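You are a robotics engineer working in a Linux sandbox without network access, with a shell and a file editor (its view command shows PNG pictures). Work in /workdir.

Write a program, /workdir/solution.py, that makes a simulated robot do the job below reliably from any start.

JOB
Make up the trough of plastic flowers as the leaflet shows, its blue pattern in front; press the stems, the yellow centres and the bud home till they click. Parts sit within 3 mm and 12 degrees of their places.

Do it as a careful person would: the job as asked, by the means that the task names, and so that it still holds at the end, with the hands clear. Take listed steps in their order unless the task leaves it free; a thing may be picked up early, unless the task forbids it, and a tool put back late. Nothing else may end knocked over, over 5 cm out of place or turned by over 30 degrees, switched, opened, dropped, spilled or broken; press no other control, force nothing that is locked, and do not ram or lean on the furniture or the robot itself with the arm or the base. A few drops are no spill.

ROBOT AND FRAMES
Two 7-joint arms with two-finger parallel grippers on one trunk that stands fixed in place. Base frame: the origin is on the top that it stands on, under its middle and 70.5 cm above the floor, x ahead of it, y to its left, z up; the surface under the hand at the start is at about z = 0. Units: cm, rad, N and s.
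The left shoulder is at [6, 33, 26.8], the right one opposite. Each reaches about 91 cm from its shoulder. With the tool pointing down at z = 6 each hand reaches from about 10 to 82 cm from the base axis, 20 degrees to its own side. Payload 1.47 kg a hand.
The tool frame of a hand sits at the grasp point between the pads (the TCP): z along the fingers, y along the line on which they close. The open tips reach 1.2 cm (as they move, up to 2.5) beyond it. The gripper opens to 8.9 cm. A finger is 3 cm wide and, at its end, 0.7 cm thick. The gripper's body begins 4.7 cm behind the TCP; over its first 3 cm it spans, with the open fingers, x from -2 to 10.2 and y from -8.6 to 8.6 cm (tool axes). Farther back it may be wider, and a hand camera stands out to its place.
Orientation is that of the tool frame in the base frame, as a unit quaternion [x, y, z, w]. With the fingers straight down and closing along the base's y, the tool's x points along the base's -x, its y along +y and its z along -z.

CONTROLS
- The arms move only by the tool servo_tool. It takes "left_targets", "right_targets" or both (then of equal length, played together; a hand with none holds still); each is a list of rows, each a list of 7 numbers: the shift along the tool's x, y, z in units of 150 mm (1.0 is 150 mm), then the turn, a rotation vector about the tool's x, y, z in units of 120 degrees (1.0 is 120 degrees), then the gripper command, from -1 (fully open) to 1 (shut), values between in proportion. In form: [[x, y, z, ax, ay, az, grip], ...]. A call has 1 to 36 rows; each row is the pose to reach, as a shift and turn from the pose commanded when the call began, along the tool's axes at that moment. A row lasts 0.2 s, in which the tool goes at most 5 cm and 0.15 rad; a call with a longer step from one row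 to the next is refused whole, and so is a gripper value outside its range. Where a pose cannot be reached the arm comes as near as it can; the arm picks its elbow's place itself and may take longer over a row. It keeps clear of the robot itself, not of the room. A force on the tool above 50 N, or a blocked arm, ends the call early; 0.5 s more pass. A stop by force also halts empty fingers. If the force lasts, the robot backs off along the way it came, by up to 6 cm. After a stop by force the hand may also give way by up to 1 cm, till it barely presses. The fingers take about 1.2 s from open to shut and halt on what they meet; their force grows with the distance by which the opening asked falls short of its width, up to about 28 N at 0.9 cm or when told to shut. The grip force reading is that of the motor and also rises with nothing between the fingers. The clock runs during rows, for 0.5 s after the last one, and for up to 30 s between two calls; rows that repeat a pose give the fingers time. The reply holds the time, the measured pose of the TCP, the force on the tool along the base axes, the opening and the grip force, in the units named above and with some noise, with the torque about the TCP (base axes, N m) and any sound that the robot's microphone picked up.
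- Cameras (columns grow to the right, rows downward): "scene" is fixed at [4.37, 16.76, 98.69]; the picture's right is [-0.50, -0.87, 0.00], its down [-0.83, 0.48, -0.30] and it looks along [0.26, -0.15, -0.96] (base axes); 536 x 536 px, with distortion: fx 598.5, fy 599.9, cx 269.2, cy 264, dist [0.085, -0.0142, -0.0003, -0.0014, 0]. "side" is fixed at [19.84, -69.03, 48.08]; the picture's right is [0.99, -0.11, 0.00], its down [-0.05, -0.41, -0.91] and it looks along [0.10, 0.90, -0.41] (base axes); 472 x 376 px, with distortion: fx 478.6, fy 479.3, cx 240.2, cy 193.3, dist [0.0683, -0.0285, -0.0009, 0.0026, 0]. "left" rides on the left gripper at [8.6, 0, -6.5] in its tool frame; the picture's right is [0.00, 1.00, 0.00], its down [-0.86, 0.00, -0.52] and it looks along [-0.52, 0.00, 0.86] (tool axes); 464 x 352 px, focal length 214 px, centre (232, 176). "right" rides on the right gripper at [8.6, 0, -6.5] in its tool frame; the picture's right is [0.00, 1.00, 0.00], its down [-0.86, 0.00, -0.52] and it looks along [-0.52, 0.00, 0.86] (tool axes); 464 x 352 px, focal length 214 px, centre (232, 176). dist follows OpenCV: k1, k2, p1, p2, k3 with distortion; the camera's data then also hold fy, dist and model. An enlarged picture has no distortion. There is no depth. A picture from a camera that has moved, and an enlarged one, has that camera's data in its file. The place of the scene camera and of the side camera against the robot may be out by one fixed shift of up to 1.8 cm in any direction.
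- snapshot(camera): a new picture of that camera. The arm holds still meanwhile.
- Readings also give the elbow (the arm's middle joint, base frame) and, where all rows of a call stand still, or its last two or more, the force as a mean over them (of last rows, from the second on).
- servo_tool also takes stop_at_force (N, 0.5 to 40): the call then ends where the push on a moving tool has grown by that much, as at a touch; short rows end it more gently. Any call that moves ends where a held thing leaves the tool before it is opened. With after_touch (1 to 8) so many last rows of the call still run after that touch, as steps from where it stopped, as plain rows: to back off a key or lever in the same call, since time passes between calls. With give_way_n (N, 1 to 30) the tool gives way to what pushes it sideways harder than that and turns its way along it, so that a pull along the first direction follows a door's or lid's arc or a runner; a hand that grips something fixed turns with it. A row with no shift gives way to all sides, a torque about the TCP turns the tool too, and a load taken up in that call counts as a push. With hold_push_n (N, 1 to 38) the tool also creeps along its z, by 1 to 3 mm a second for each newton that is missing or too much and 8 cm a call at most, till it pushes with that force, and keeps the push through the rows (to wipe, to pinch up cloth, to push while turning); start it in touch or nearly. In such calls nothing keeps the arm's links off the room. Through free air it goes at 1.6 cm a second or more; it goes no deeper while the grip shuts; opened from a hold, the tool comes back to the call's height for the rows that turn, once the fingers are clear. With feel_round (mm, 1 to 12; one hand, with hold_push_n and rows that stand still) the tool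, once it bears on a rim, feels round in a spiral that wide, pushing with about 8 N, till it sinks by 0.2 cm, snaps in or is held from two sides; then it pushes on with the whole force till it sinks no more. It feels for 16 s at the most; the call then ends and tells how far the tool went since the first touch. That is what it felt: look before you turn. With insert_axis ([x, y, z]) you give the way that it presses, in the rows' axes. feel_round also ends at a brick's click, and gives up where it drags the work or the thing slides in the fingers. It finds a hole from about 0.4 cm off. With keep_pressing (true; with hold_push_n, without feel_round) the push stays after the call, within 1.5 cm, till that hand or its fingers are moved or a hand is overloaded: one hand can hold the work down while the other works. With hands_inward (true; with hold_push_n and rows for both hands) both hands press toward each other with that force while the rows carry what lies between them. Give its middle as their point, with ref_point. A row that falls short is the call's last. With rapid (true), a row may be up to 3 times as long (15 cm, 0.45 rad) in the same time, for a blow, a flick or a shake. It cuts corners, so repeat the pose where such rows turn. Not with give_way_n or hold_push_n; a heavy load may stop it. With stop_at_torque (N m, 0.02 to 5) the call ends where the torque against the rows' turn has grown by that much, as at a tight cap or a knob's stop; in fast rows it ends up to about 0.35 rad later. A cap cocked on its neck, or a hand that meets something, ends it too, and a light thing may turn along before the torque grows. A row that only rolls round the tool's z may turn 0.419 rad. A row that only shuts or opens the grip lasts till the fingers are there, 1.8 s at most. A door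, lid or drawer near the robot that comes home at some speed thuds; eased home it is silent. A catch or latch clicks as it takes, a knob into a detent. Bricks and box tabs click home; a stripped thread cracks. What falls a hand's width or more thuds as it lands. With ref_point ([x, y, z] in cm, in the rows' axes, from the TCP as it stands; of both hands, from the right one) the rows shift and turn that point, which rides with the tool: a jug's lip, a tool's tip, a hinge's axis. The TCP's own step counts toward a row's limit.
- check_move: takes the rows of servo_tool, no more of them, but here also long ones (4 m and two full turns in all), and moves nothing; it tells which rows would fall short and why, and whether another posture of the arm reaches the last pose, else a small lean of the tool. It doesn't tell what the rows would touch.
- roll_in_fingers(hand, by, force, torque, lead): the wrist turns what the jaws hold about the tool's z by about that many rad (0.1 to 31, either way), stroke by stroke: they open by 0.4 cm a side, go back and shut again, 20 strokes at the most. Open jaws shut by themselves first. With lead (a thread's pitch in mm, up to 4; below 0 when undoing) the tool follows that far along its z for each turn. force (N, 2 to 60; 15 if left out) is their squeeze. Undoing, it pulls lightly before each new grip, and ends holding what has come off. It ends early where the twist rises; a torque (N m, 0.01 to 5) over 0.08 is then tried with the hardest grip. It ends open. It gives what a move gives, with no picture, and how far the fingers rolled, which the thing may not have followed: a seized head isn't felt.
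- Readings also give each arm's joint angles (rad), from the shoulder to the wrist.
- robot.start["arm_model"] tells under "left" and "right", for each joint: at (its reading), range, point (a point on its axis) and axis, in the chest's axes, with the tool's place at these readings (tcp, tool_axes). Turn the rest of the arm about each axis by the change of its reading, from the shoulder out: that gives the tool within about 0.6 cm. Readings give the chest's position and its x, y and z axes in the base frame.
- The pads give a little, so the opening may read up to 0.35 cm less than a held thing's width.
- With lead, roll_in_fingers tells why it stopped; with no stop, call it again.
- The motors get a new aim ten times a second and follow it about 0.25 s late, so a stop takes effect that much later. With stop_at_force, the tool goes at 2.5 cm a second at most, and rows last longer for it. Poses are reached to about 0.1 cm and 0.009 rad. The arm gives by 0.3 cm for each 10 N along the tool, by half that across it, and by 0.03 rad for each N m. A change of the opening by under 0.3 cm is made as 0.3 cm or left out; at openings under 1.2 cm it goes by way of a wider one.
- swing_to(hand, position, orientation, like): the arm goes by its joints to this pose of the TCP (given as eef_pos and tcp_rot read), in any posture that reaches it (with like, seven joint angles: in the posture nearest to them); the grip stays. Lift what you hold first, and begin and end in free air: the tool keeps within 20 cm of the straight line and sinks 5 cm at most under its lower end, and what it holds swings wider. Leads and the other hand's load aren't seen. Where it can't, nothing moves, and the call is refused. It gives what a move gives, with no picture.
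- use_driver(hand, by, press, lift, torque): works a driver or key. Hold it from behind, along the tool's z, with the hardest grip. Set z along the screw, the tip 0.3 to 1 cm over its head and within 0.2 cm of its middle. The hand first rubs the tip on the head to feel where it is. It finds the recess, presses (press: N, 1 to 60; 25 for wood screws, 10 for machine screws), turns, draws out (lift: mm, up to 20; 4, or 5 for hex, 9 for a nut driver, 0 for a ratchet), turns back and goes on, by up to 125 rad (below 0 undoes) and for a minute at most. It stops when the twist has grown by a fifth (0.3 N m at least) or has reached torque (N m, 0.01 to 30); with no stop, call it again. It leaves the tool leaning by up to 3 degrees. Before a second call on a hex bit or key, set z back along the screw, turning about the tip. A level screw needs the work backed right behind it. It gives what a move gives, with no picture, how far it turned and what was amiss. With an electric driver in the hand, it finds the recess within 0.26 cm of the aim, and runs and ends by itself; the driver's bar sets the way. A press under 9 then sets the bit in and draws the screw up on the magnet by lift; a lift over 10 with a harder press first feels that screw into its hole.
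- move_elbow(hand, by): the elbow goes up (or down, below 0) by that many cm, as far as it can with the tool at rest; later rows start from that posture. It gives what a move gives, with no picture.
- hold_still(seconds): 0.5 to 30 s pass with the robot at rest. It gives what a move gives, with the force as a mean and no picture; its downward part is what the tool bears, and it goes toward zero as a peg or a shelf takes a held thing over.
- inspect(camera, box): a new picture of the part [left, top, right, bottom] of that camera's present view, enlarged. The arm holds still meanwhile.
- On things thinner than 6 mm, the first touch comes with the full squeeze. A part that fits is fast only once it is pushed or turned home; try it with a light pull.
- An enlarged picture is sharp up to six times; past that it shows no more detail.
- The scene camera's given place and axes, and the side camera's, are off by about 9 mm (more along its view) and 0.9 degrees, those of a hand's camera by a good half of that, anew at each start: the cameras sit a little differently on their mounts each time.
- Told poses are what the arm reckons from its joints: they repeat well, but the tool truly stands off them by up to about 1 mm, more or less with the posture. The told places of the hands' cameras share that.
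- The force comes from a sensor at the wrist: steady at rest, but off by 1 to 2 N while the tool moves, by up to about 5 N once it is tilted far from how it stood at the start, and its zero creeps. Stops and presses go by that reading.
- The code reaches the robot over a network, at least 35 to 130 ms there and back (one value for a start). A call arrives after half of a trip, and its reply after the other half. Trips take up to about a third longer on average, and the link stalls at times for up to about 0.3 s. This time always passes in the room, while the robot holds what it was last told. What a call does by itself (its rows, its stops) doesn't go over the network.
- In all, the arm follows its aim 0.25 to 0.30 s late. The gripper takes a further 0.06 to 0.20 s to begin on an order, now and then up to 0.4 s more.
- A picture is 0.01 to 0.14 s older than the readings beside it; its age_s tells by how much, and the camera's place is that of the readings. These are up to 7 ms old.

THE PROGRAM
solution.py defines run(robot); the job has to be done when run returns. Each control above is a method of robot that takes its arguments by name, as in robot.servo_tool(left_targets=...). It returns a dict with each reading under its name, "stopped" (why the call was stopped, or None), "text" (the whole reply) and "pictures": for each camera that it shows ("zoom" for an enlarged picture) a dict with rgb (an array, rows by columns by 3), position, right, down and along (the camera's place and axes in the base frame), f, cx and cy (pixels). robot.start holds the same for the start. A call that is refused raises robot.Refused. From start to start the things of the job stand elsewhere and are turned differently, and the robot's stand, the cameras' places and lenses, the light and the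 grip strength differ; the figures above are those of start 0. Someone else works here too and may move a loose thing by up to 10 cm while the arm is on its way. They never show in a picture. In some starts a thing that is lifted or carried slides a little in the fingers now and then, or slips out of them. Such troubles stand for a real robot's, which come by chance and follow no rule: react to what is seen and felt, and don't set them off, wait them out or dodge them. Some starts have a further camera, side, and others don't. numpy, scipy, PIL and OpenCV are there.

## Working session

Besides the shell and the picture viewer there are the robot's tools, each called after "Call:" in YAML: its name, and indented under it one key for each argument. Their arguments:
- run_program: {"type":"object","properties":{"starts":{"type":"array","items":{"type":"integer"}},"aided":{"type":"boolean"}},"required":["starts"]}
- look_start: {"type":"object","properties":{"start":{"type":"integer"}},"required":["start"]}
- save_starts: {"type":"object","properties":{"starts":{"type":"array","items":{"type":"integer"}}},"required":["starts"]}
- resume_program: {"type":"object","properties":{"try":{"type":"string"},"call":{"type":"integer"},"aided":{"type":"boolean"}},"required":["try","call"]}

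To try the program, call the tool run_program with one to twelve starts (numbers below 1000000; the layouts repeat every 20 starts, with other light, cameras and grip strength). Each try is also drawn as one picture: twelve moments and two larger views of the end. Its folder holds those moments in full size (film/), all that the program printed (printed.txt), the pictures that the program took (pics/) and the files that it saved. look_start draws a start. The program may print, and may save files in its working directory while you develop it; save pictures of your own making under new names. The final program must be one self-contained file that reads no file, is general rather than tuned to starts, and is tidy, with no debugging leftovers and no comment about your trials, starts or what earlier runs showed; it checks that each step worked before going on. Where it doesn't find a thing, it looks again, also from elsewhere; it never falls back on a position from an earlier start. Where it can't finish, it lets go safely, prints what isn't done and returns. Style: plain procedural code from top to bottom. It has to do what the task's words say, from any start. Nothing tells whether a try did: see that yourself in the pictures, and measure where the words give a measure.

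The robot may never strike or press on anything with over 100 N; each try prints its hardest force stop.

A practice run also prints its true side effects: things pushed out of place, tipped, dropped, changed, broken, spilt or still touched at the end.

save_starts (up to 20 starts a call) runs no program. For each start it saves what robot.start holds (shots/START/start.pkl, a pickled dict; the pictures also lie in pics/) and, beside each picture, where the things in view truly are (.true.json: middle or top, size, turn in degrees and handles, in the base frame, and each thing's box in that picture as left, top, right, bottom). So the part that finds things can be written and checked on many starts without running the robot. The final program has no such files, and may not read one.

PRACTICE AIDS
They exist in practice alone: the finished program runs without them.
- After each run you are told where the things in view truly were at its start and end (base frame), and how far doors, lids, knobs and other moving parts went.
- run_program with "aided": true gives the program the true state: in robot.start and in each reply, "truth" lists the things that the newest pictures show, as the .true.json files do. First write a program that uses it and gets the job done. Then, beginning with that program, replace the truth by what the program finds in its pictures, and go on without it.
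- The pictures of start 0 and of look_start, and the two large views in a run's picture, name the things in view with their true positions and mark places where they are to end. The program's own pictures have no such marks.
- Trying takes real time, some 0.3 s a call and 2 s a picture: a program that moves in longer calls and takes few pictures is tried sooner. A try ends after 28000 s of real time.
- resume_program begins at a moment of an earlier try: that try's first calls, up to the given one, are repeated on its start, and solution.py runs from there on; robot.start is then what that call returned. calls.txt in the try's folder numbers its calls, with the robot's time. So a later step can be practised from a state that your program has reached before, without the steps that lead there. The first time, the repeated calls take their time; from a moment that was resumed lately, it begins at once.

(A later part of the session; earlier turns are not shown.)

```bash
cd /workdir; cat src/70_handle.py dev/t11.py dev/log.py dev/mkx.sh dev/ov.py
```

```text
# ---------------------------------------------------------------- close looks

def the_trough():
    return next(thing for thing in THINGS if thing['kind'] == 'trough')


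def seated(hole=None):
    """What has been put in or over this hole, from the stem up; or over any hole."""
    return sorted((thing for thing in THINGS if 'hole' in thing and hole in (None, thing['hole'])), key=lambda thing: thing['pose'][2, 3])


def move_things(things, old, new):
    step = new @ inv(old)
    for thing in things:
        thing['pose'] = step @ thing['pose']


def vantages(hand, points, colour, ignored):
    """Two shifts of the hand from which its camera sees the points well and from different sides."""
    start, load = tool(hand), ARMS[hand]['load']
    around, middle = surroundings(hand, all_but()), points.mean(0)
    across = unit(start[:3, 1] * [1, 1, 0])
    shifts = np.array([a * across + b * np.cross(across, UP) + c * UP for a, b, c in product(range(-9, 10, 3), range(-12, 13, 4), (0, 3, 7))])
    shifts = shifts[hand_room([shifted(start, by) for by in shifts], carried_balls(hand), around, 1.5) > 1.2]
    things = [thing for thing in all_but(*ignored) if np.linalg.norm(middle_of(thing) - middle) < 28]
    others, twins = points_of(things), points_of([thing for thing in things if thing['colour'] == colour])
    held = np.zeros((0, 3)) if load is None else carry(start @ load['grasp'], SHAPES[load['kind']]['cloud'])
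    scores, sights = [], []
    for by in shifts:
        view = view_from(hand, shifted(start, by))
        lens = eye(view)[:3, 3]
        seen = in_sight(view, points, np.vstack([others, held + by, lens + 0.4 * (twins - lens)])) & within(view, pixels(view, points)[0], 25)
        scores.append(seen.mean() - 0.012 * abs(np.linalg.norm(middle - lens) - 13) - 0.006 * np.linalg.norm(by))
        sights.append(unit(middle - lens))
    pairs = sorted(combinations(np.argsort(scores)[-60:], 2),
                   key=lambda pair: -sum(scores[k] for k in pair) - 1.2 * min(np.linalg.norm(sights[pair[0]] - sights[pair[1]]), 0.55))
    free = cache(lambda k: can_glide(hand, [shifted(start, shifts[k])], around))
    return next(([shifts[k] for k in pair] for pair in pairs if all(map(free, pair))), [np.zeros(3)])


def look_round(hand, points, colour, ignored=(), margin=1.2, watched=None):
    """Enlarged views of the points from two sides; the hand comes back to where it was."""
    start, views = tool(hand), []
    watched = points if watched is None else watched
    for by in vantages(hand, watched[::len(watched) // 60 + 1], colour, ignored):
        if views and not can_glide(hand, [shifted(start, by)], surroundings(hand, all_but())):
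            glide(hand, start, pace=2)
        glide(hand, shifted(start, by), pace=2)
        check_grip(hand)
        views.append(look(hand, points, margin))
    glide(hand, start, pace=2)
    return views


def examine(hand, thing):
    """Measure a part closely where it was last seen, and make sure that it is still there."""
    kind, colour, form = thing['kind'], thing['colour'], SHAPES[thing['kind']]
    points = points_of([thing])[:-1]
    points = points[points[:, 2] > ground(points) - 0.1]
    views, others = without(look_round(hand, points, colour, [thing]), colour, thing)
    if 'hole' in thing or kind in RODS and tilt(thing['pose']) < 20:
        pose, share = fit(form, colour, thing['pose'], views, others, doubt=(0.3, 0.3, 0.2, 2, 2, 15), reaches=(0.5, 0.3, 0.2, 0.12, 0.08))
    else:
        pose, share = settled(kind, colour, thing['pose'], views, others)
        if share < 0.85 or kind == 'centre':
            pose, share = max((pose, share), identify([kind], colour, middle_of(thing), views, others)[1:], key=lambda result: result[1])
    note('examine', thing, pose, share, views)
    if share < 0.6:
        forget(thing)
        raise Trouble(f'the {colour} {kind} is not where it was')
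    thing['pose'] = pose


def measure_holes(hand, hole):
    """Bring the trough's pose up to date from the rings round its empty holes, above all this one."""
    trough = the_trough()
    guess, empty = trough['pose'], [k for k in range(len(HOLES)) if not seated(k)]
    ring = level_grid(carry(guess, HOLES[hole])[:2], (1.1, 1.1), 0.55, guess[2, 3] + SOIL + 0.4).reshape(-1, 3)
    views = look_round(hand, carry(guess, HOLES[empty]), None, margin=2.8, watched=ring)
    seen = [(view, k, spot) for view in views for k, spot in ring_spots(view, guess) if k in empty]
    if hole not in [k for _, k, _ in seen]:
        raise Trouble('the hole in the trough was not found')

    def misses(x):
        pose = nudged(guess, np.r_[x[:3], 0, 0, x[3]])
        gaps = [(pixels(view, carry(pose, HOLES[k]))[0] - spot) / view['f'] * (1500 if k == hole else 400) for view, k, spot in seen]
        return np.r_[np.ravel(gaps), x / [2, 2, 0.1, 0.02]]

    solved = least_squares(misses, np.zeros(4), loss='soft_l1')
    note('holes', trough, nudged(guess, np.r_[solved.x[:3], 0, 0, solved.x[3]]), abs(solved.fun).max(), views)
    move_things([trough, *seated()], guess, nudged(guess, np.r_[solved.x[:3], 0, 0, solved.x[3]]))


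def measure_pin(hand, hole):
    """Bring the pose of this hole's stem, and of what is on it, up to date from the pin at its top."""
    stem = seated(hole)[0]
    form = SHAPES[stem['kind']]
    top = frame(form['height'] * UP)
    pin = carry(stem['pose'] @ top, np.linspace(0, -2, 12)[:, None] * UP)
    views, others = without(look_round(hand, pin, 'green', [stem], margin=2.2), 'green', stem)
    pose, share = fit(form, 'green', stem['pose'], views, others, doubt=(0.3, 0.3, 0.15, 0.2, 0.2, 0.01), pivot=top,
                      reaches=(0.5, 0.3, 0.2, 0.12, 0.08))
    note('pin', stem, pose, share, views)
    if share < 0.4:
        raise Trouble('the top of the stem was not found')
    move_things(seated(hole), stem['pose'] @ top, frame((pose @ top)[:3, 3], stem['pose'][:3, :3]))


def measure_grasp(hand):
    """See how the part sits in the fingers now. The grip squashes a thin part a little; any may have slid down or swivelled."""
    check_grip(hand)
    load = ARMS[hand]['load']
    kind, colour, taken = load['kind'], load['colour'], load['taken']
    rod, down = kind in RODS, -tool(hand)[2, :3] * [1, 0, 1]
    squash = frame(axes=np.diag([1, 1 if kind in CLICKING else np.clip(opening(hand) / load['width'], 0.7, 1), 1]))
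    form = dict(SHAPES[kind], points=carry(inv(taken) @ squash @ taken, SHAPES[kind]['points']))
    pivot = inv(taken) @ frame(carry(taken, GRIPS[kind][0] * UP)) @ turned('y', np.degrees(np.arctan2(down[0], down[2])))

    def seen(guesses, doubt):
        view = look(hand, np.vstack([carry(tool(hand) @ guess, form['points']) for guess in guesses]))
        views = [in_tool(blind_to(view, [thing for thing in all_but() if thing['colour'] == colour]))]
        return max(((*fit(form, colour, guess, views, doubt=doubt, pivot=pivot), views) for guess in guesses), key=lambda result: result[1])

    grasp, share, views = seen([taken], (0.03, 0.03, 0.1, 0.5, 3, 3))
    note('grasp', dict(load, pose=load['grasp']), grasp, share, views, form)
    if share < (0.93 if rod else 0.7):
        slides = product(np.arange(0, 6, 0.7), [0]) if rod else product((0, 0.5, 1.0, 1.6), (0, -20, 20, -45, 45))
        pose, found, views = seen([taken @ pivot @ frame(drop * UP) @ turned('y', swivel) @ inv(pivot) for drop, swivel in slides],
                                  (0.1, 0.03, 0.3, 0.5, 4 if rod else 15, 6))
        if found > max(share + (0.06 if rod else 0.15), 0.55):
            note('grasp', dict(load, pose=load['grasp']), pose, found, views, form)
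            grasp, share, load['taken'] = pose, found, pose
    if share < 0.25:
        raise Trouble(f'the {colour} {kind} is not in the fingers as it should be')
    load['grasp'] = grasp if share > 0.5 else taken


# ---------------------------------------------------------------- picking up and putting in place

def rise_clear(hand):
    """Go straight up till the hand and what it holds are in the clear."""
    rises = np.arange(0, 21.)
    room = hand_room([shifted(tool(hand), rise * UP) for rise in rises], carried_balls(hand), surroundings(hand, all_but()), IN_THE_CLEAR)
    rise = rises[room.argmax()]
    if rise:
        slide(hand, min(rise, 2) * UP, pace=0.5, stop_at_force=15)
    if rise > 2:
        slide(hand, (rise - 2) * UP, pace=1.0)


def pick_up(thing, goal):
    """Take the part in a hold that suits the goal, or else one that suits a free spot; returns the plan."""
    plan = choose_plan(thing, goal)
    for looks in range(4):
        hand, hold, (pose, *way) = plan['hand'], plan['hold'], plan['way']
        if looks and apart(tool(hand), way[-1])[1] < 35 and can_glide(hand, way[-1:], surroundings(hand, all_but()), 0.6):
            break
        go_to(hand, [*way[::-1], pose], hold['open'])
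        examine(hand, thing)
        plan = choose_plan(thing, goal, hand)
    else:
        raise Trouble(f"no hold for the {thing['kind']} could be settled on")
    ARMS[hand]['gap'] = hold['open']
    glide(hand, way[-1], pace=2, rest=2)
    for stop, pace in [(stop, 0.5) for stop in way[:-1]] + [(shifted(pose, UP), 0.5), (pose, 0.2)]:
        if glide(hand, stop, pace=pace, stop_at_force=5)['stopped'] and apart(tool(hand), pose)[0] > 0.25:
            forget(thing)
            raise Trouble(f"the fingers met something on their way to the {thing['kind']}")
    set_gap(hand, 0 if thing['kind'] in CLICKING else hold['width'] - 0.55)
    if not gripping(hand) and ARMS[hand]['gap']:
        set_gap(hand, ARMS[hand]['gap'] - 0.35)
    grasp = centred(thing['kind'], inv(tool(hand)) @ thing['pose'])[0]
    note('grip', hand, plan, thing)
    thing.pop('hole', None)
    thing.update(grasp=grasp, taken=grasp, width=hold['width'], open=hold['open'])
    ARMS[hand]['load'] = thing
    for stop in way:
        glide(hand, stop, pace=0.5, stop_at_force=15)
    measure_grasp(hand)
    rise_clear(hand)
    return plan


def carry_over(hand, options):
    """Bring what the hand holds to hang over the best of these stances, and return that stance."""
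    load, around = ARMS[hand]['load'], surroundings(hand, all_but())
    way = best_stance(hand, load, options, around, {})[1]
    if not way:
        raise Trouble(f"the {load['kind']} cannot be brought to its place in this hold")
    poses = [shifted(way[0], rise * UP) for rise in np.arange(0, way[1][2, 3] - way[0][2, 3] + 1.1)]
    go_to(hand, [poses[hand_room(poses, carried_balls(hand), around, IN_THE_CLEAR).argmax()], *way])
    return way[0]


def let_go(hand):
    """Open as far as there is room for, up to the opening that went round the part."""
    load, around = ARMS[hand]['load'], surroundings(hand, all_but())
    gaps = np.linspace(load['open'], load['width'] + LET_GO, 4)
    load['pose'] = tool(hand) @ load['grasp']
    set_gap(hand, next((gap for gap in gaps if hand_room([tool(hand)], hand_balls(gap), around)[0] > 0.2), gaps[-1]))
    ARMS[hand]['load'] = None


def put_down(hand):
    """Put what the hand holds on a free spot, upright if the hold allows."""
    load = ARMS[hand]['load']
    kind = load['kind']
    pose = carry_over(hand, resting_stances(load, free_spots(load), surroundings(hand, all_but())))
    glide(hand, shifted(pose, UP), pace=0.5, stop_at_force=4)
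    glide(hand, shifted(pose, -0.1 * UP), pace=0.1, stop_at_force=2.5)
    let_go(hand)
    if tilt(load['pose']) < (45 if kind in CLICKING else 100):
        load['pose'] = resting(kind, frame(load['pose'][:3, 3]) @ turned('z', heading(load['pose'])))
    note('down', hand, load)
    rise_clear(hand)


def thread(hand, final, entry, well_on):
    """Lower the held part over its pin or into its hole, which it meets at the height entry above the final pose.

    Where it catches, it is lifted a little and tried again slightly aside; below well_on it finds its own way.
    """
    along = unit(np.cross(final[:3, 1], UP))
    height = entry + 0.5
    for a, b in ((0, 0), (1, 0), (-1, 0), (0, 1), (0, -1), (1, 1), (-1, -1), (1, -1), (-1, 1), (2, 0), (-2, 0), (0, 2), (0, -2)):
        aim = shifted(final, (0.14 if height > entry else 0.07) * (a * along + b * np.cross(along, UP)))
        glide(hand, shifted(aim, height * UP), pace=0.5, stop_at_force=5, rest=2)
        for depth, pace in ((max(height - 1.3, -0.1), 0.1), (-0.1, 0.25)):
            if tool(hand)[2, 3] - final[2, 3] > depth + 0.1 and glide(hand, shifted(aim, depth * UP), pace=pace, stop_at_force=3)['stopped']:
                break
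        left = tool(hand)[2, 3] - final[2, 3]
        note('thread', hand, (a, b), left, entry, aim)
        if left < 0.35 or max(left, height - 0.5) < well_on:
            return
        height = left + 0.5
        slide(hand, 0.5 * UP)
    raise Trouble('the part does not go on')


def push_home(hand, limit, clicks):
    """Push straight down in short steps, against the arm's sideways give, till there is a click."""
    start, before, steps = tool(hand), force(hand)[2], 0
    while NOW['clicks'] == clicks and force(hand)[2] - before < limit and start[2, 3] - tool(hand)[2, 3] < 1.0 and steps < 16:
        slide(hand, (start - tool(hand))[:3, 3] * [0.8, 0.8, 0] - 0.28 * UP)
        steps += 1
    note('push', hand, start, before, steps, NOW['clicks'] > clicks)
    end = tool(hand)[2, 3]
    for _ in range(3):
        if force(hand)[2] - before > 4:
            slide(hand, (start - tool(hand))[:3, 3] * [1, 1, 0] + 0.055 * (force(hand)[2] - before) * UP)
    return NOW['clicks'] > clicks


def press(thing):
    """Press a stem, a centre or the bud home with the shut finger tips."""
    head = frame(-SHAPES['centre']['height'] * UP)
    top = frame(carry(thing['pose'], SHAPES[thing['kind']]['height'] * UP)) @ head
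    hold = dict(kind='centre', grasp=frame(tip_reach(0) * UP) @ inv(downward(0)) @ head, width=0.3, open=0.3)
    plans = []
    for hand in HANDS:
        around = surroundings(hand, all_but(thing), parked=True)
        cost, way = best_stance(hand, hold, taking_stances(hold, top, around), around, {})
        plans.append((cost + 4 * is_parked(hand), hand, way))
    _, hand, way = min(plans, key=lambda plan: plan[0])
    if not way:
        raise Trouble(f"no hand can get on top of the {thing['kind']}")
    pose = way[0]
    go_to(hand, [shifted(pose, 3 * UP), pose], 0)
    clicks = NOW['clicks']
    glide(hand, shifted(pose, 0.7 * UP), pace=0.5, stop_at_force=3)
    glide(hand, shifted(pose, -1.0 * UP), pace=0.15, stop_at_force=3)
    clicked = push_home(hand, 38, clicks)
    slide(hand, 4 * UP, pace=1.0)
    return hand, clicked
import traceback,copy
def run(robot):
    NOW.update(robot=robot, read=robot.start, settled=True, clicks=0, whim=0., chance=np.random.default_rng(0))
    try:
        get_ready();NOW['first']=copy.deepcopy(THINGS);say('missing',missing());bad=set()
        for kind, colour, hole in LEAFLET:
            if hole in bad: continue
            for attempt in range(3):
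                try:
                    NOW['whim']=4.*attempt
                    if attempt or bad: recover()
                    if not any(t['kind']==kind for t in seated(hole)): fit_part(kind, colour, hole)
                    break
                except Trouble as e: say('TROUBLE',e);print(round(NOW['read']['time']),e)
            else:
                if kind!='leaf': break
        for h in HANDS: park(h)
    except Exception: say(traceback.format_exc()[-600:]);print(traceback.format_exc()[-200:])
    finally: finish()

import pickle,time
LOG=[];_order=order
def order(control,**a):
    r=_order(control,**a)
    if control in('snapshot','inspect'):
        d=dict(list(r['pictures'].values())[0] if control=='snapshot' else r['pictures']['zoom']);d['tag']=NOW.get('tag','');d['hand']=a['camera']
        d['read']={k:v for k,v in NOW['read'].items() if k not in('pictures','text','truth','arm_model')}
        d['jpg']=cv2.imencode('.jpg',d.pop('rgb'),[1,97,cv2.IMWRITE_JPEG_SAMPLING_FACTOR,cv2.IMWRITE_JPEG_SAMPLING_FACTOR_444])[1];LOG.append(d)
    return r
def dump(): pickle.dump(LOG,open('log.pkl','wb'))
def attempt(f,*a,**k):
    try: f(*a,**k);return True
    except Trouble as e: print('FAIL',str(e)[:200])
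def brief(tag,hand):
    r=NOW['read'];extra=[l for l in r['text'].split('\n') if l and not l.startswith(('left_','right_','chest','time','left joints','right joints','stopped in'))]
    print(tag,round(r['time'],1),np.array(r[hand+'_eef_pos']),'F',np.array(r[hand+'_contact_force']),'gap',round(r[hand+'_finger_gap'],2),r[hand+'_grasp_force'],(r['stopped'] or '')[:40],extra or '')
def watch(hand,P,dist,yaw,lean,up=-8.):
    R=downward(yaw,lean);a=np.radians(31.2+up);pose=shifted(R,np.array(P)-carry(R,[8.6,0,-6.5]+dist*np.array([-np.sin(a),0,np.cos(a)])))
    if hand_room([pose],carried_balls(hand),surroundings(hand,all_but()))[0]<1: raise Trouble('no room')
    go_to(hand,[pose])
np.set_printoptions(suppress=True,linewidth=200,precision=2)
NOTES=open('notes.txt','w') if __import__('os').getcwd()!='/workdir' else None
VIEWS=[]
def say(*a): print(f"{NOW['read']['time']:.0f}",*a,file=NOTES,flush=True)
def _lean(P): return round(np.degrees(np.arctan2(P[2,0],-P[2,2])))
def _yaw(P): return round(np.degrees(np.arctan2(P[0,1],-P[1,1])))%360
def _shot(tag,views,form,pose,old):
    ims=[]
    for v in views:
        im=np.ascontiguousarray(np.clip(v['smooth'][:,:,::-1],0,255).astype(np.uint8))
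        if 'blind' in v: im[::3,::3][v['blind'][::3,::3]>0]=(255,0,0)
        for u in pixels(v,carry(pose,outline(v,form,pose,160)[0]))[0]: cv2.circle(im,tuple(np.round(u*8).astype(int).tolist()),6,(255,255,255),-1,cv2.LINE_AA,3)
        cv2.putText(im,f"{NOW['read']['time']:.0f} {tag}",(3,14),0,0.5,(0,255,255),1);ims.append(im)
    for k,im in enumerate(ims): cv2.imwrite(f"n_{NOW['read']['time']:06.1f}_{tag.split()[0]}_{k}.jpg",im)
    VIEWS.append(dict(tag=tag,time=NOW['read']['time'],n=len(LOG),pose=pose,old=old,things=[{k:v for k,v in t.items()} for t in THINGS],load={h:ARMS[h]['load'] and dict(ARMS[h]['load']) for h in HANDS}))
def note(what,*a):
    if what in('examine','pin','holes','grasp'):
        t,pose,share,views=a[:4];tag=f"{what}-{t['kind']} s{share:.2f}"
        if pose is None: say(tag);return
        m=SHAPES[t['kind']]['middle'] if what!='pin' else SHAPES[t['kind']]['height']*UP
        if what=='grasp': m=0*m
        d=carry(pose,m)-carry(t['pose'],m);r=np.degrees(Rotation.from_matrix(pose[:3,:3]@t['pose'][:3,:3].T).as_rotvec())
        say(tag,carry(pose,m),'d',d,'r',r.round(0),f"T{tilt(pose):.0f}" if what=='examine' else f"gap {opening(views[0]['hand'])}" if what=='grasp' else '');_shot(tag,views,a[4] if len(a)>4 else SHAPES[t['kind']],pose,t['pose'])
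    elif what=='grip':
        h,p,t=a;say('GRIP',t['kind'],t['colour'],h,f"c{p['cost']:.0f} lean {_lean(tool(h))} yaw {_yaw(tool(h))} w{p['hold']['width']:.2f} gap {opening(h)} F{NOW['read'][h+'_grasp_force']}",force(h),'off',(tool(h)-p['way'][0])[:3,3],'seat' if p['goal'] is not None else 'stage')
    elif what=='thread':
        h,o,left,entry,aim=a;say('thread',o,f'left {left:.2f} entry {entry:.2f} lean {_lean(aim)} yaw {_yaw(aim)}','off',(tool(h)-aim)[:2,3],force(h))
    elif what=='push':
        h,s,b,n,c=a;say('push',n,c,force(h),(tool(h)-s)[:3,3])
    elif what=='down':
        h,t=a;say('down',t['pose'][:3,3],f'lean {_lean(tool(h))} yaw {_yaw(tool(h))}',force(h))
    elif what=='seat':
        t,g=a;o=inv(g)@t['pose'];say('SEAT',t['kind'],t['hole'],o[:3,3],f"T{tilt(o):.0f} spin {wrapped(heading(o),SHAPES[t['kind']]['period']):.0f}",t.get('clicked'))
    else: say(what,*a)
def finish():
    LOG.append(dict(tag='end',arms={h:(ARMS[h]['mount'],ARMS[h].get('cast')) for h in HANDS},bench=NOW.get('bench'),views=VIEWS,things=THINGS,first=NOW.get('first')));dump()
#!/bin/bash
cd /workdir; cat src/*.py dev/log.py dev/$1.py > solution.py; python -m py_compile solution.py
import sys,glob,cv2,numpy as np,re
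# ov.py folder t0 t1 [cols] [scale] [regex]
d=sys.argv[1];d=d if '/' in d else sorted(glob.glob(f'/workdir/runs/*_start{d}'))[-1]
t0,t1=float(sys.argv[2]),float(sys.argv[3]);cols=int(sys.argv[4]) if len(sys.argv)>4 else 3;sc=float(sys.argv[5]) if len(sys.argv)>5 else 1;rx=sys.argv[6] if len(sys.argv)>6 else ''
ims=[cv2.resize(cv2.imread(f),None,fx=sc,fy=sc,interpolation=cv2.INTER_AREA if sc<1 else cv2.INTER_CUBIC) for f in sorted(glob.glob(d+'/n_*.jpg')) if t0<=float(f.split('/n_')[1][:6])<=t1 and re.search(rx,f.split('/')[-1])]
H=max(i.shape[0] for i in ims);W=max(i.shape[1] for i in ims)
ims=[np.pad(i,((0,H-i.shape[0]),(0,W-i.shape[1]),(0,0))) for i in ims]
while len(ims)%cols: ims.append(ims[0]*0)
cv2.imwrite('/workdir/dev/v.png',np.vstack([np.hstack(ims[j:j+cols]) for j in range(0,len(ims),cols)]))
```

```bash
cd /workdir; for s in 20 23; do echo == $s; awk '$1>330' runs/022_start$s/notes.txt | cut -c1-190; done
```

```text
== 20
343 examine-leaf s0.93 [30.38 15.61  9.31] d [-0.03  0.02 -0.1 ] r [0. 0. 1.] T0
343 SEAT leaf 0 [-0.04  0.   -0.1 ] T0 spin 1 False
353 examine-leaf s1.00 [26.84 32.01  1.69] d [ 0.14 -0.07 -0.02] r [ 0. -0.  1.] T0
361 GRIP leaf green right c8 lean -15 yaw 326 w2.05 gap 1.75 F9.0 [-0.1 -0.1  0. ] off [ 0.    0.04 -0.04] seat
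365 grasp-leaf s0.87 [ 0.32 -0.01  3.03] d [ 0.02 -0.01  0.03] r [-0.  0. -0.] gap 1.75
378 pin-medium s1.00 [30.46  0.58 19.26] d [ 0.14 -0.07 -0.05] r [-0. -0.  0.] 
379 grasp-leaf s0.90 [ 0.32 -0.    3.04] d [-0.01  0.01  0.02] r [-0. -0.  0.] gap 1.75
388 thread (0, 0) left 3.71 entry 7.44 lean -15 yaw 150 off [0.02 0.02] [-0.1  0.4  0.7]
394 thread (1, 0) left 3.08 entry 7.44 lean -15 yaw 150 off [ 0.01 -0.03] [-0.8  1.2 -0.3]
402 thread (-1, 0) left -0.10 entry 7.44 lean -15 yaw 150 off [-0.    0.03] [0.5 0.3 0. ]
414 examine-leaf s0.99 [30.46  0.59  9.31] d [ 0.03  0.01 -0.08] r [-0.  0.  2.] T0
414 SEAT leaf 2 [ 0.02  0.02 -0.08] T0 spin 2 False
430 examine-leaf s1.02 [33.49 30.52  1.67] d [ 0.07 -0.01 -0.04] r [ 0.  0. -0.] T0
438 GRIP leaf green left c15 lean 30 yaw 90 w1.58 gap 1.33 F10.4 [-0.4 -0.1  0.3] off [-0.02 -0.02  0.04] seat
442 grasp-leaf s0.93 [-1.36 -0.    3.02] d [-0.11  0.    0.08] r [-0. -0.  0.] gap 1.33
457 pin-long s1.00 [30.33  8.12 22.27] d [ 0.01  0.04 -0.01] r [ 0. -0. -0.] 
459 grasp-leaf s0.93 [-1.34 -0.    3.  ] d [ 0.02 -0.   -0.02] r [-0.  0.  0.] gap 1.33
467 thread (0, 0) left 9.51 entry 13.19 lean 30 yaw 150 off [0.06 0.07] [0.  0.  0.7]
476 thread (1, 0) left 4.35 entry 13.19 lean 30 yaw 150 off [ 0.03 -0.01] [ 0.5 -1.2 -0.8]
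480 thread (-1, 0) left 4.53 entry 13.19 lean 30 yaw 150 off [ 0.06 -0.01] [ 0.4 -0.8  0.5]
494 examine-leaf s1.00 [30.37  8.18  9.32] d [ 0.11  0.04 -0.08] r [1. 0. 1.] T1
494 SEAT leaf 1 [ 0.07  0.09 -0.08] T1 spin 1 False
514 examine-calyx s0.96 [17.72 18.42  0.58] d [ 0.15 -0.06 -0.  ] r [0. 0. 0.] T0
522 GRIP calyx green right c14 lean 15 yaw 198 w3.32 gap 3.08 F18.4 [-0.1 -0.1  0.3] off [-0.04 -0.03  0.06] seat
525 grasp-calyx s0.70 [-1.39 -0.07  3.25] d [0.02 0.06 0.02] r [ 0.  1. -0.] gap 3.08
525 grasp-calyx s0.89 [-1.09 -0.07  3.  ] d [ 0.31  0.06 -0.23] r [0. 3. 0.] gap 3.08
536 pin-short s1.00 [30.36 15.58 16.26] d [-0.01 -0.01 -0.01] r [-0.  0. -0.] 
537 grasp-calyx s0.86 [-1.09 -0.02  2.99] d [ 0.    0.05 -0.01] r [-0. -0. -1.] gap 3.04
541 thread (0, 0) left 4.01 entry 3.65 lean 12 yaw 216 off [-0.01  0.04] [0.1 0.  0.8]
546 thread (1, 0) left 4.01 entry 3.65 lean 12 yaw 216 off [ 0.01 -0.01] [-0.2  0.   0.8]
555 thread (-1, 0) left 0.39 entry 3.65 lean 12 yaw 216 off [-0.   -0.01] [-0.6 -0.3  0.4]
559 thread (0, 1) left 0.40 entry 3.65 lean 12 yaw 216 off [-0.06  0.04] [-2.5 -1.4  1.1]
569 examine-calyx s0.96 [30.45 15.64 13.27] d [0.07 0.06 0.07] r [-0.  0.  2.] T0
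569 SEAT calyx 0 [-0.05  0.07  0.07] T0 spin 2 False
581 examine-calyx s1.02 [44.12 20.57  1.4 ] d [ 0.12 -0.07 -0.01] r [-0. -0.  0.] T0
588 GRIP calyx green right c3 lean 0 yaw 100 w3.35 gap 2.93 F17.6 [ 0.2 -0.2  0.4] off [-0.03  0.02 -0.02] seat
591 grasp-calyx s0.59 [-0.02 -0.1   2.74] d [0.   0.03 0.06] r [-0.  0. -2.] gap 2.93
591 grasp-calyx s0.85 [ 0.51 -0.06  2.33] d [ 0.53  0.07 -0.35] r [ 0.  3. -1.] gap 2.93
603 pin-medium s1.00 [30.43  0.6  19.29] d [-0.02  0.01  0.03] r [-0. -0.  0.] 
604 grasp-calyx s0.75 [ 0.51 -0.01  2.26] d [-0.    0.05 -0.08] r [ -0.   0. -10.] gap 2.96
608 thread (0, 0) left 4.11 entry 3.65 lean -3 yaw 134 off [-0.02 -0.01] [-0.1 -0.3  0.7]
612 thread (1, 0) left 4.12 entry 3.65 lean -3 yaw 134 off [0.02 0.01] [ 0.1 -0.7  1. ]
616 thread (-1, 0) left 4.08 entry 3.65 lean -3 yaw 134 off [ 0.01 -0.  ] [ 0.  -0.1  1. ]
620 thread (0, 1) left 4.13 entry 3.65 lean -3 yaw 134 off [0.02 0.  ] [ 0.1 -0.1  0.8]
625 thread (0, -1) left 4.11 entry 3.65 lean -3 yaw 134 off [ 0.02 -0.01] [-0.1 -0.1  0.9]
629 thread (1, 1) left 4.10 entry 3.65 lean -3 yaw 134 off [ 0.02 -0.  ] [-0.1 -0.2  0.8]
633 thread (-1, -1) left 4.09 entry 3.65 lean -3 yaw 134 off [0.02 0.1 ] [-0.1 -0.2  0.7]
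637 thread (1, -1) left 4.09 entry 3.65 lean -3 yaw 134 off [0.01 0.02] [ 0.  -0.3  0.8]
641 thread (-1, 1) left 4.07 entry 3.65 lean -3 yaw 134 off [-0.01  0.04] [0.1 0.  0.9]
646 thread (2, 0) left 4.11 entry 3.65 lean -3 yaw 134 off [0.04 0.04] [ 0.  -0.2  0.7]
650 thread (-2, 0) left 4.08 entry 3.65 lean -3 yaw 134 off [0.04 0.02] [ 0.  -0.2  0.7]
654 thread (0, 2) left 4.09 entry 3.65 lean -3 yaw 134 off [0.04 0.07] [-0.2 -0.1  0.4]
658 thread (0, -2) left 4.08 entry 3.65 lean -3 yaw 134 off [0.01 0.06] [-0.1 -0.3  0.8]
659 TROUBLE the part does not go on
660 TROUBLE the calyx cannot be brought to its place in this hold
660 TROUBLE the calyx cannot be brought to its place in this hold
== 23
337 thread (0, 0) left 3.85 entry 7.74 lean -15 yaw 330 off [-0.03 -0.02] [-0.1  0.2  0.3]
345 thread (1, 0) left -0.09 entry 7.74 lean -15 yaw 330 off [0.   0.02] [-0.1  0.3  0.8]
358 examine-leaf s0.98 [30.05 20.76  9.27] d [-0.1   0.03 -0.16] r [ 0. -0. -0.] T0
358 SEAT leaf 0 [-0.11 -0.02 -0.16] T0 spin -0 False
381 examine-leaf s0.90 [25.61 37.83  1.64] d [ 0.06  0.06 -0.02] r [0. 0. 1.] T1
392 GRIP leaf green left c14 lean 0 yaw 176 w1.98 gap 1.72 F5.7 [0.4 0.1 1.5] off [-0.03 -0.06 -0.02] stage
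395 grasp-leaf s0.89 [-0.01 -0.3   3.14] d [-0.   -0.01  0.05] r [ 0.  0. -1.] gap 1.72
416 down [26.49 -7.04  0.79] lean 0 yaw 270 [0.3 0.2 0.6]
430 examine-leaf s0.98 [26.44 -7.08  1.63] d [-0.05 -0.04 -0.03] r [-0. -0.  0.] T0
436 GRIP leaf green left c5 lean 0 yaw 270 w2.05 gap 1.76 F6.7 [0.1 0.2 0.7] off [-0.02  0.03  0.01] seat
439 grasp-leaf s0.90 [ 0.03 -0.    3.5 ] d [-0.01  0.01  0.09] r [0. 0. 0.] gap 1.76
450 pin-medium s1.00 [30.17  5.73 19.24] d [-0.13  0.09 -0.04] r [-0. -0. -0.] 
451 grasp-leaf s0.85 [ 0.03 -0.01  3.47] d [ 0.01 -0.   -0.02] r [ 0. -0.  0.] gap 1.76
464 thread (0, 0) left -0.14 entry 7.44 lean 0 yaw 331 off [-0.02 -0.02] [0.4 0.  0.6]
477 examine-leaf s0.98 [30.14  5.7   9.27] d [-0.02 -0.04 -0.09] r [-0. -0.  2.] T0
477 SEAT leaf 2 [ 0.   -0.05 -0.09] T0 spin 2 False
491 examine-leaf s1.01 [33.51 35.53  1.63] d [ 0.05  0.06 -0.04] r [ 0. -0.  0.] T0
499 GRIP leaf green left c15 lean 31 yaw 90 w1.58 gap 1.32 F6.6 [-0.1  0.4  0.6] off [ 0.04  0.03 -0.09] seat
503 grasp-leaf s0.76 [-1.31  0.    2.85] d [-0.06  0.    0.05] r [ 0. -2. -0.] gap 1.32
507 TROUBLE there is no free way for the left arm
522 down [26.45 -7.03  0.79] lean 32 yaw 150 [-0.1  0.2  0.8]
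571 found [] []
600 examine-leaf s1.02 [26.38 -7.2   1.63] d [-0.07 -0.16 -0.03] r [0. 0. 0.] T1
608 GRIP leaf green right c15 lean 31 yaw 150 w1.58 gap 1.32 F7.7 [ 0.2 -0.5  0. ] off [0.04 0.06 0.02] seat
611 grasp-leaf s0.95 [-1.34 -0.01  2.97] d [-0.07 -0.01  0.05] r [ 0. -0. -0.] gap 1.32
622 pin-long s1.00 [30.1  13.17 22.31] d [-0.07 -0.06  0.05] r [-0.  0. -0.] 
624 grasp-leaf s0.95 [-1.33 -0.02  2.96] d [ 0.01 -0.01 -0.01] r [-0.  0.  0.] gap 1.32
633 thread (0, 0) left 9.29 entry 13.19 lean 30 yaw 151 off [-0.    0.01] [ 0.2 -0.6  0.1]
646 thread (1, 0) left 0.93 entry 13.19 lean 30 yaw 151 off [0.01 0.03] [ 0.  -0.8  0.8]
650 thread (-1, 0) left 0.97 entry 13.19 lean 30 yaw 151 off [0.02 0.02] [ 0.6 -1.1  0.9]
665 examine-leaf s0.96 [30.09 13.12  9.29] d [-0.05 -0.05 -0.15] r [-0.  0.  0.] T1
665 SEAT leaf 1 [-0.02 -0.08 -0.15] T1 spin 0 False
678 examine-calyx s0.98 [44.48 27.97  1.35] d [ 0.04 -0.01 -0.02] r [0. 0. 0.] T0
684 GRIP calyx green right c6 lean 15 yaw 109 w3.32 gap 2.88 F27.8 [ 0.8 -0.6  0.5] off [-0.01  0.02 -0.01] seat
688 grasp-calyx s0.54 [-0.61  0.07  2.87] d [ 0.02 -0.06  0.04] r [-0.  2.  2.] gap 2.88
688 grasp-calyx s0.84 [0.11 0.05 2.27] d [ 0.74 -0.09 -0.56] r [-1.  7.  1.] gap 2.88
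699 pin-short s0.98 [30.13 20.72 16.25] d [-0.01  0.01 -0.06] r [-0. -0. -0.] 
700 grasp-calyx s0.81 [0.1  0.   2.26] d [-0.01 -0.05 -0.02] r [ 0. -1. -0.] gap 2.88
705 thread (0, 0) left 4.42 entry 3.65 lean 9 yaw 37 off [0.03 0.12] [ 0.3 -0.8  0.6]
709 thread (1, 0) left 4.46 entry 3.65 lean 9 yaw 37 off [ 0.05 -0.03] [ 0.1 -0.7  0.3]
713 thread (-1, 0) left 4.43 entry 3.65 lean 9 yaw 37 off [-0.02  0.04] [ 0.1 -0.7  0.8]
718 thread (0, 1) left 4.43 entry 3.65 lean 9 yaw 37 off [-0.05  0.03] [ 0.4 -1.   0.4]
722 thread (0, -1) left 4.46 entry 3.65 lean 9 yaw 37 off [-0.01  0.05] [ 0.2 -1.   0.6]
726 thread (1, 1) left 4.44 entry 3.65 lean 9 yaw 37 off [-0.03  0.02] [ 0.1 -1.1  0.8]
731 thread (-1, -1) left 4.43 entry 3.65 lean 9 yaw 37 off [0.04 0.02] [ 0.3 -0.4  0.7]
735 thread (1, -1) left 4.45 entry 3.65 lean 9 yaw 37 off [ 0.03 -0.01] [ 0.3 -0.3  0.9]
740 thread (-1, 1) left 4.44 entry 3.65 lean 9 yaw 37 off [-0.01 -0.03] [0.6 0.1 0.2]
744 thread (2, 0) left 4.44 entry 3.65 lean 9 yaw 37 off [0.07 0.03] [ 0.2 -0.8  0.7]
749 thread (-2, 0) left 4.40 entry 3.65 lean 9 yaw 37 off [0.   0.05] [ 0.5 -0.4  0.3]
754 thread (0, 2) left 4.45 entry 3.65 lean 9 yaw 37 off [ 0.03 -0.01] [ 0.4 -0.8  0.4]
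758 thread (0, -2) left 4.42 entry 3.65 lean 9 yaw 37 off [0.03 0.02] [ 0.4 -0.3  0.3]
759 TROUBLE the part does not go on
760 TROUBLE the calyx cannot be brought to its place in this hold
760 TROUBLE the calyx cannot be brought to its place in this hold
```

```bash
cd /workdir; python dev/ov.py 20 510 610 3 1 'calyx'; cp dev/v.png dev/a.png; python dev/ov.py 23 670 710 3 1 'calyx'; ls runs/022_start20/n_*calyx*
```

```text
runs/022_start20/n_0514.3_examine-calyx_0.jpg
runs/022_start20/n_0514.3_examine-calyx_1.jpg
runs/022_start20/n_0524.7_grasp-calyx_0.jpg
runs/022_start20/n_0537.0_grasp-calyx_0.jpg
runs/022_start20/n_0568.6_examine-calyx_0.jpg
runs/022_start20/n_0568.6_examine-calyx_1.jpg
runs/022_start20/n_0581.3_examine-calyx_0.jpg
runs/022_start20/n_0581.3_examine-calyx_1.jpg
runs/022_start20/n_0591.4_grasp-calyx_0.jpg
runs/022_start20/n_0604.0_grasp-calyx_0.jpg
```

View /workdir/dev/a.png

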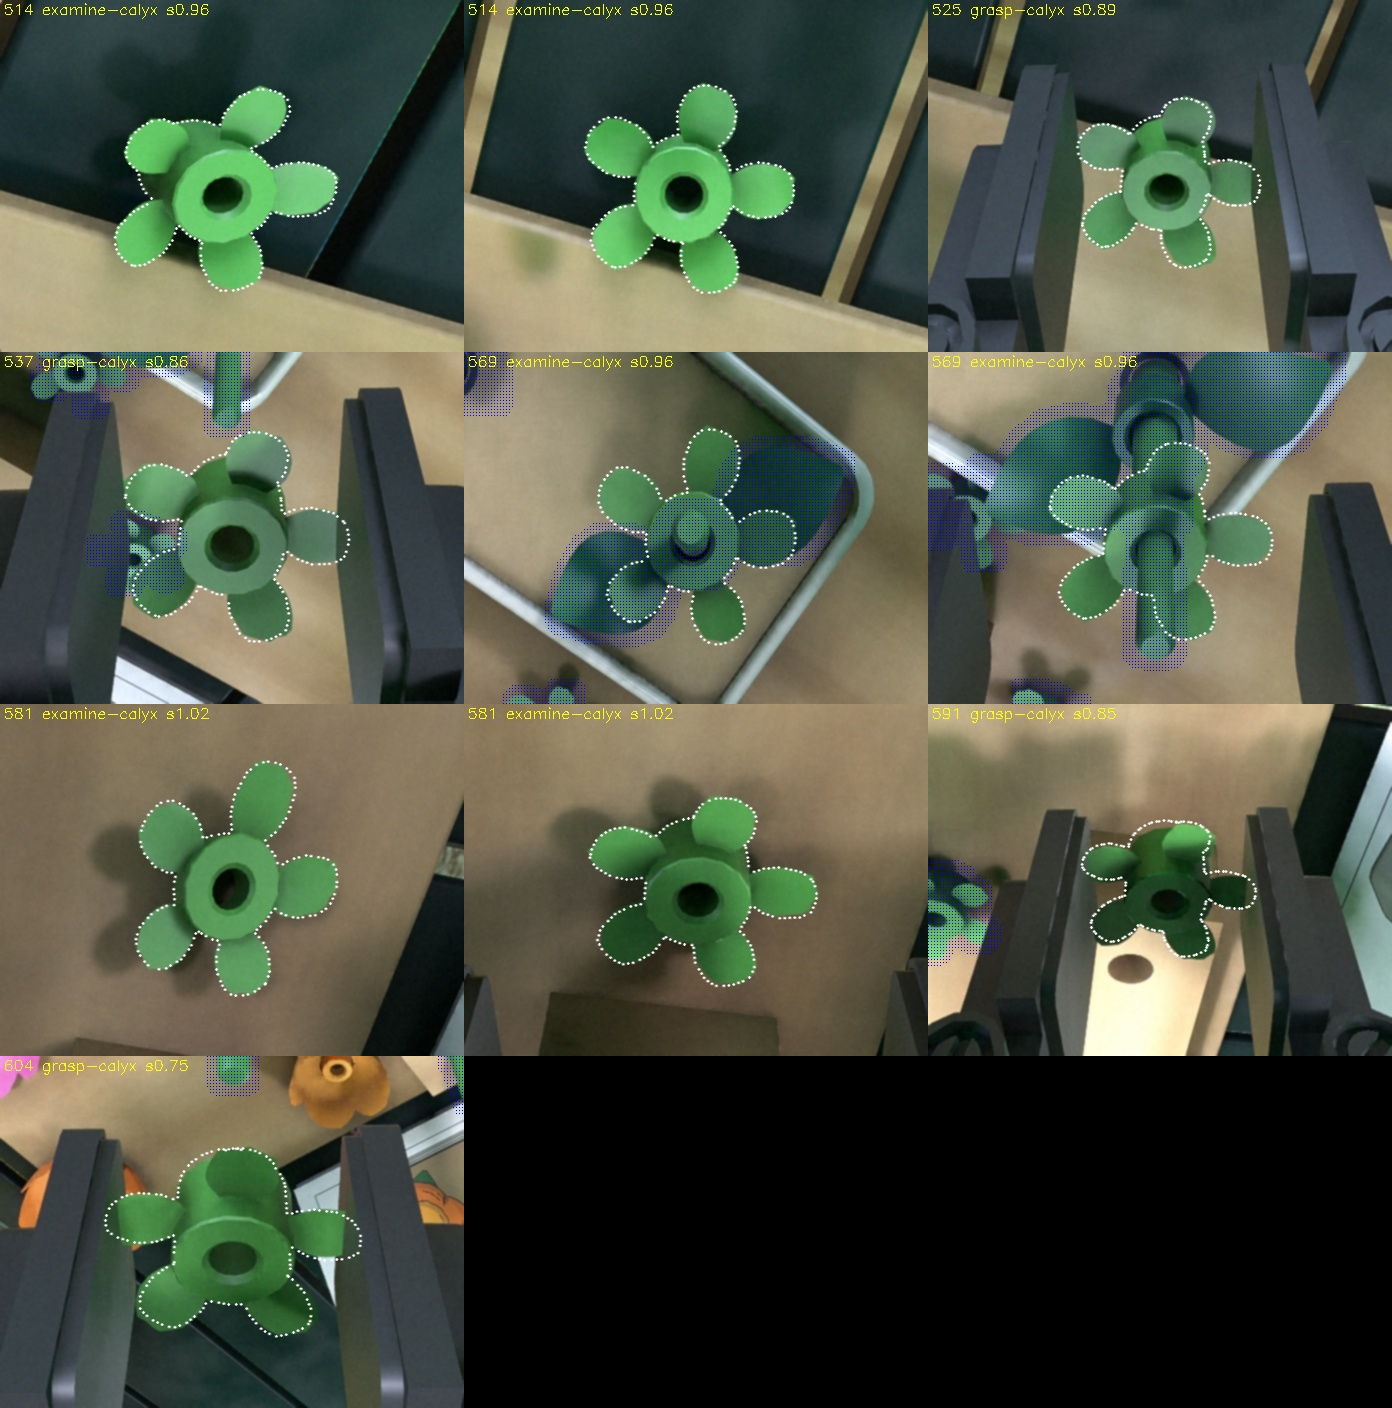

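```bash
cd /workdir; cat dev/lib.py dev/r3.py; cat dev/t12.py
```

```text
import sys,os,pickle,json,time
os.chdir('/workdir')
def load_src(*names):
    for n in names: exec(compile(open(f'src/{n}.py').read(),n,'exec'),globals())
import glob
load_src(*[os.path.basename(f)[:-3] for f in sorted(glob.glob('src/*.py'))])
np.set_printoptions(suppress=True,linewidth=200,precision=3)
CAL={'left':([-0.137,0.599,-0.192],[-0.289,0.195,-0.317]),'right':([-0.548,0.447,0.88],[-0.203,-0.086,-0.054])}
def setup(n=0):
    st=pickle.load(open(f'shots/{n}/start.pkl','rb'));NOW['read']=st;read_arms(st)
    for h in HANDS:
        ARMS[h]['cast']=colour_cast(st['pictures'][h]['rgb'])
        if n==0: ARMS[h]['mount']=frame(LENS[:3,:3].T@CAL[h][0],Rotation.from_rotvec(np.radians(CAL[h][1])).as_matrix())
    return st
def V(d):
    if 'rgb' not in d: d['rgb']=cv2.imdecode(d['jpg'],1)
    NOW['read']=d['read'];return as_view(d,d['hand'])
def draw(view,form,pose,colour=None,others=(),k=1.0,gam=0.8,text=''):
    im=(255*(np.clip(view['smooth'][:,:,::-1],0,255)/255)**gam).astype(np.uint8);im=cv2.resize(im,None,fx=k,fy=k,interpolation=cv2.INTER_CUBIC)
    pts=carry(pose,outline(view,form,pose,600)[0])
    if len(pts):
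        fr=in_sight(view,pts,others)
        for u,f in zip(pixels(view,pts)[0],fr): cv2.circle(im,tuple(np.round(((u+.5)*k-.5)*8).astype(int).tolist()),4,(255,255,255) if f else (255,0,0),-1,cv2.LINE_AA,3)
    cv2.putText(im,text,(3,14),0,0.5,(0,255,255),1)
    return im
def sheet(ims,cols,out='dev/v.png'):
    H=max(i.shape[0] for i in ims);W=max(i.shape[1] for i in ims)
    ims=[np.pad(i,((0,H-i.shape[0]),(0,W-i.shape[1]),(0,0))) for i in ims]
    while len(ims)%cols: ims.append(ims[0]*0)
    cv2.imwrite(out,np.vstack([np.hstack(ims[j:j+cols]) for j in range(0,len(ims),cols)]))
def ps(p): return f"{p[:3,3]} tilt {tilt(p):.1f} hd {heading(p):.1f}"
def truth(n):
    d={}
    for f in glob.glob(f'shots/{n}/pics/*.true.json'):
        for t in json.load(open(f))['things']: d[(t['name'],tuple(t['centre']))]=t
    return list(d.values())
def true_bench(n):
    t=[t for t in truth(n) if t['name']=='long green stem'][0]['centre'];return np.array([t[0]-13.5,t[1]+2.5])
def setup(n=0):
    st=pickle.load(open(f'shots/{n}/start.pkl','rb'));NOW['read']=st;read_arms(st);NOW['bench']=frame([*true_bench(n),0])
    for h in HANDS:
        ARMS[h]['cast']=colour_cast(st['pictures'][h]['rgb']);ARMS[h]['view']=as_view(st['pictures'][h],h)
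        if n==0: ARMS[h]['mount']=frame(LENS[:3,:3].T@MIX[h][0],Rotation.from_rotvec(np.radians(MIX[h][1])).as_matrix())
    return st
MIX={'left':([-0.094,0.567,-0.048],[-0.402,0.253,-0.485]),'right':([-0.517,0.302,0.951],[-0.248,0.145,0.015])}
def survey_log(n):
    setup(n%20);L=pickle.load(open(sorted(glob.glob(f'runs/01[789]_start{n}/log.pkl'))[-1],'rb'))
    for h in HANDS: ARMS[h]['mount'],ARMS[h]['cast']=L[-1][h]
    vs=[V(d) for d in L[:-1]];NOW['unknown']=[]
    return vs,[vs[k] for k in(1,4,6,8,12,15,17,19)]
DEBUG=1
def replay(run):
    """log of a run: returns (pictures, end); call at(entry) to restore the things"""
    d=run if '/' in str(run) else os.path.dirname(sorted(glob.glob(f'runs/*_start{run}/log.pkl'))[-1])
    n=int(d.split('start')[-1]);setup(n%20);L=pickle.load(open(d+'/log.pkl','rb'));E=L[-1]
    for h in HANDS: ARMS[h]['mount'],ARMS[h]['cast']=E['arms'][h]
    NOW.update(bench=E['bench'],unknown=[],clicks=0,whim=0.,chance=np.random.default_rng(0))
    for hand, place in zip(HANDS, ([22, 52, 55], [28, -38, 42])): ARMS[hand]['park'] = best_postures(hand, [shifted(downward(150), place)], surroundings0(hand))[0][0]
    return L[:-1],E
def surroundings0(hand):
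    import copy
    return surroundings(hand,[])
def at(L,e,count):
    THINGS[:]=[dict(t) for t in e['things']]
    for h in HANDS:
        ARMS[h]['load']=None
        if e['load'][h]: ARMS[h]['load']=next(t for t in THINGS if t['kind']==e['load'][h]['kind'] and np.allclose(t['pose'],e['load'][h]['pose']))
    return [V(d) for d in L[e['n']-count:e['n']]]
def note(*a): pass
exec(open('/workdir/dev/lib.py').read())
def rooms(hand,q,around):
    o,a=links(hand,q);P=np.concatenate([a[:,6],o[:,6,:,None]],2);return arm_room(hand,q,around),hand_room(P,carried_balls(hand),around)
L,E=replay(22)
e=[e for e in E['views'] if round(e['time'])==648][0];at(L,e,1)
ar=surroundings('left',all_but());q=np.array([joints_now('left'),ARMS['left']['park']]);print(q,rooms('left',q,ar),tool('left')[:3,3]);t=time.time();print(len(find_way('left',q[1],ar,2000)),time.time()-t)
goal=q[0]
e=[e for e in E['views'] if round(e['time'])==586][0];at(L,e,1)
ar=surroundings('left',all_but());q=np.array([joints_now('left'),goal]);print(q,rooms('left',q,ar),tool('left')[:3,3]);t=time.time();print(len(find_way('left',q[1],ar,2000)),time.time()-t)
L,E=replay(23)
e=E['views'][-1];at(L,e,1);ld=ARMS['left']['load'];ar=surroundings('left',all_but())
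print(joints_now('left'),rooms('left',joints_now('left')[None],ar),tool('left')[:3,3],free_spots(ld))
way=best_stance('left',ld,resting_stances(ld,free_spots(ld),ar),ar,{})[1];print(ps(way[0]),len(way))
G=best_postures('left',way[::-1],ar)[0];print(G[:48:8],rooms('left',G[:48:8],ar));t=time.time();print([len(find_way('left',g,ar,2000)) for g in G[:48:8]],time.time()-t)
def run(robot):
    NOW.update(robot=robot, read=robot.start, settled=True, clicks=0)
    h='left';ARMS[h]=dict(gap=2.05-.55);P=tool(h)
    def show(tag):
        order('hold_still',seconds=.5);print(tag,(inv(P)@tool(h))[:3,3],force(h)@P[:3,:3],np.array(NOW['read'][h+'_torque'])@P[:3,:3],opening(h),NOW['read'][h+'_grasp_force'])
    show('start');order('inspect',camera=h,box=[150,130,310,290])
    for k in range(12):
        slide(h,-.15*UP);show(k)
        if k in(3,11): order('inspect',camera=h,box=[150,130,310,290])
        if abs(force(h)).max()>14: break
    set_gap(h,2.5);show('open');order('inspect',camera=h,box=[150,130,310,290])
```

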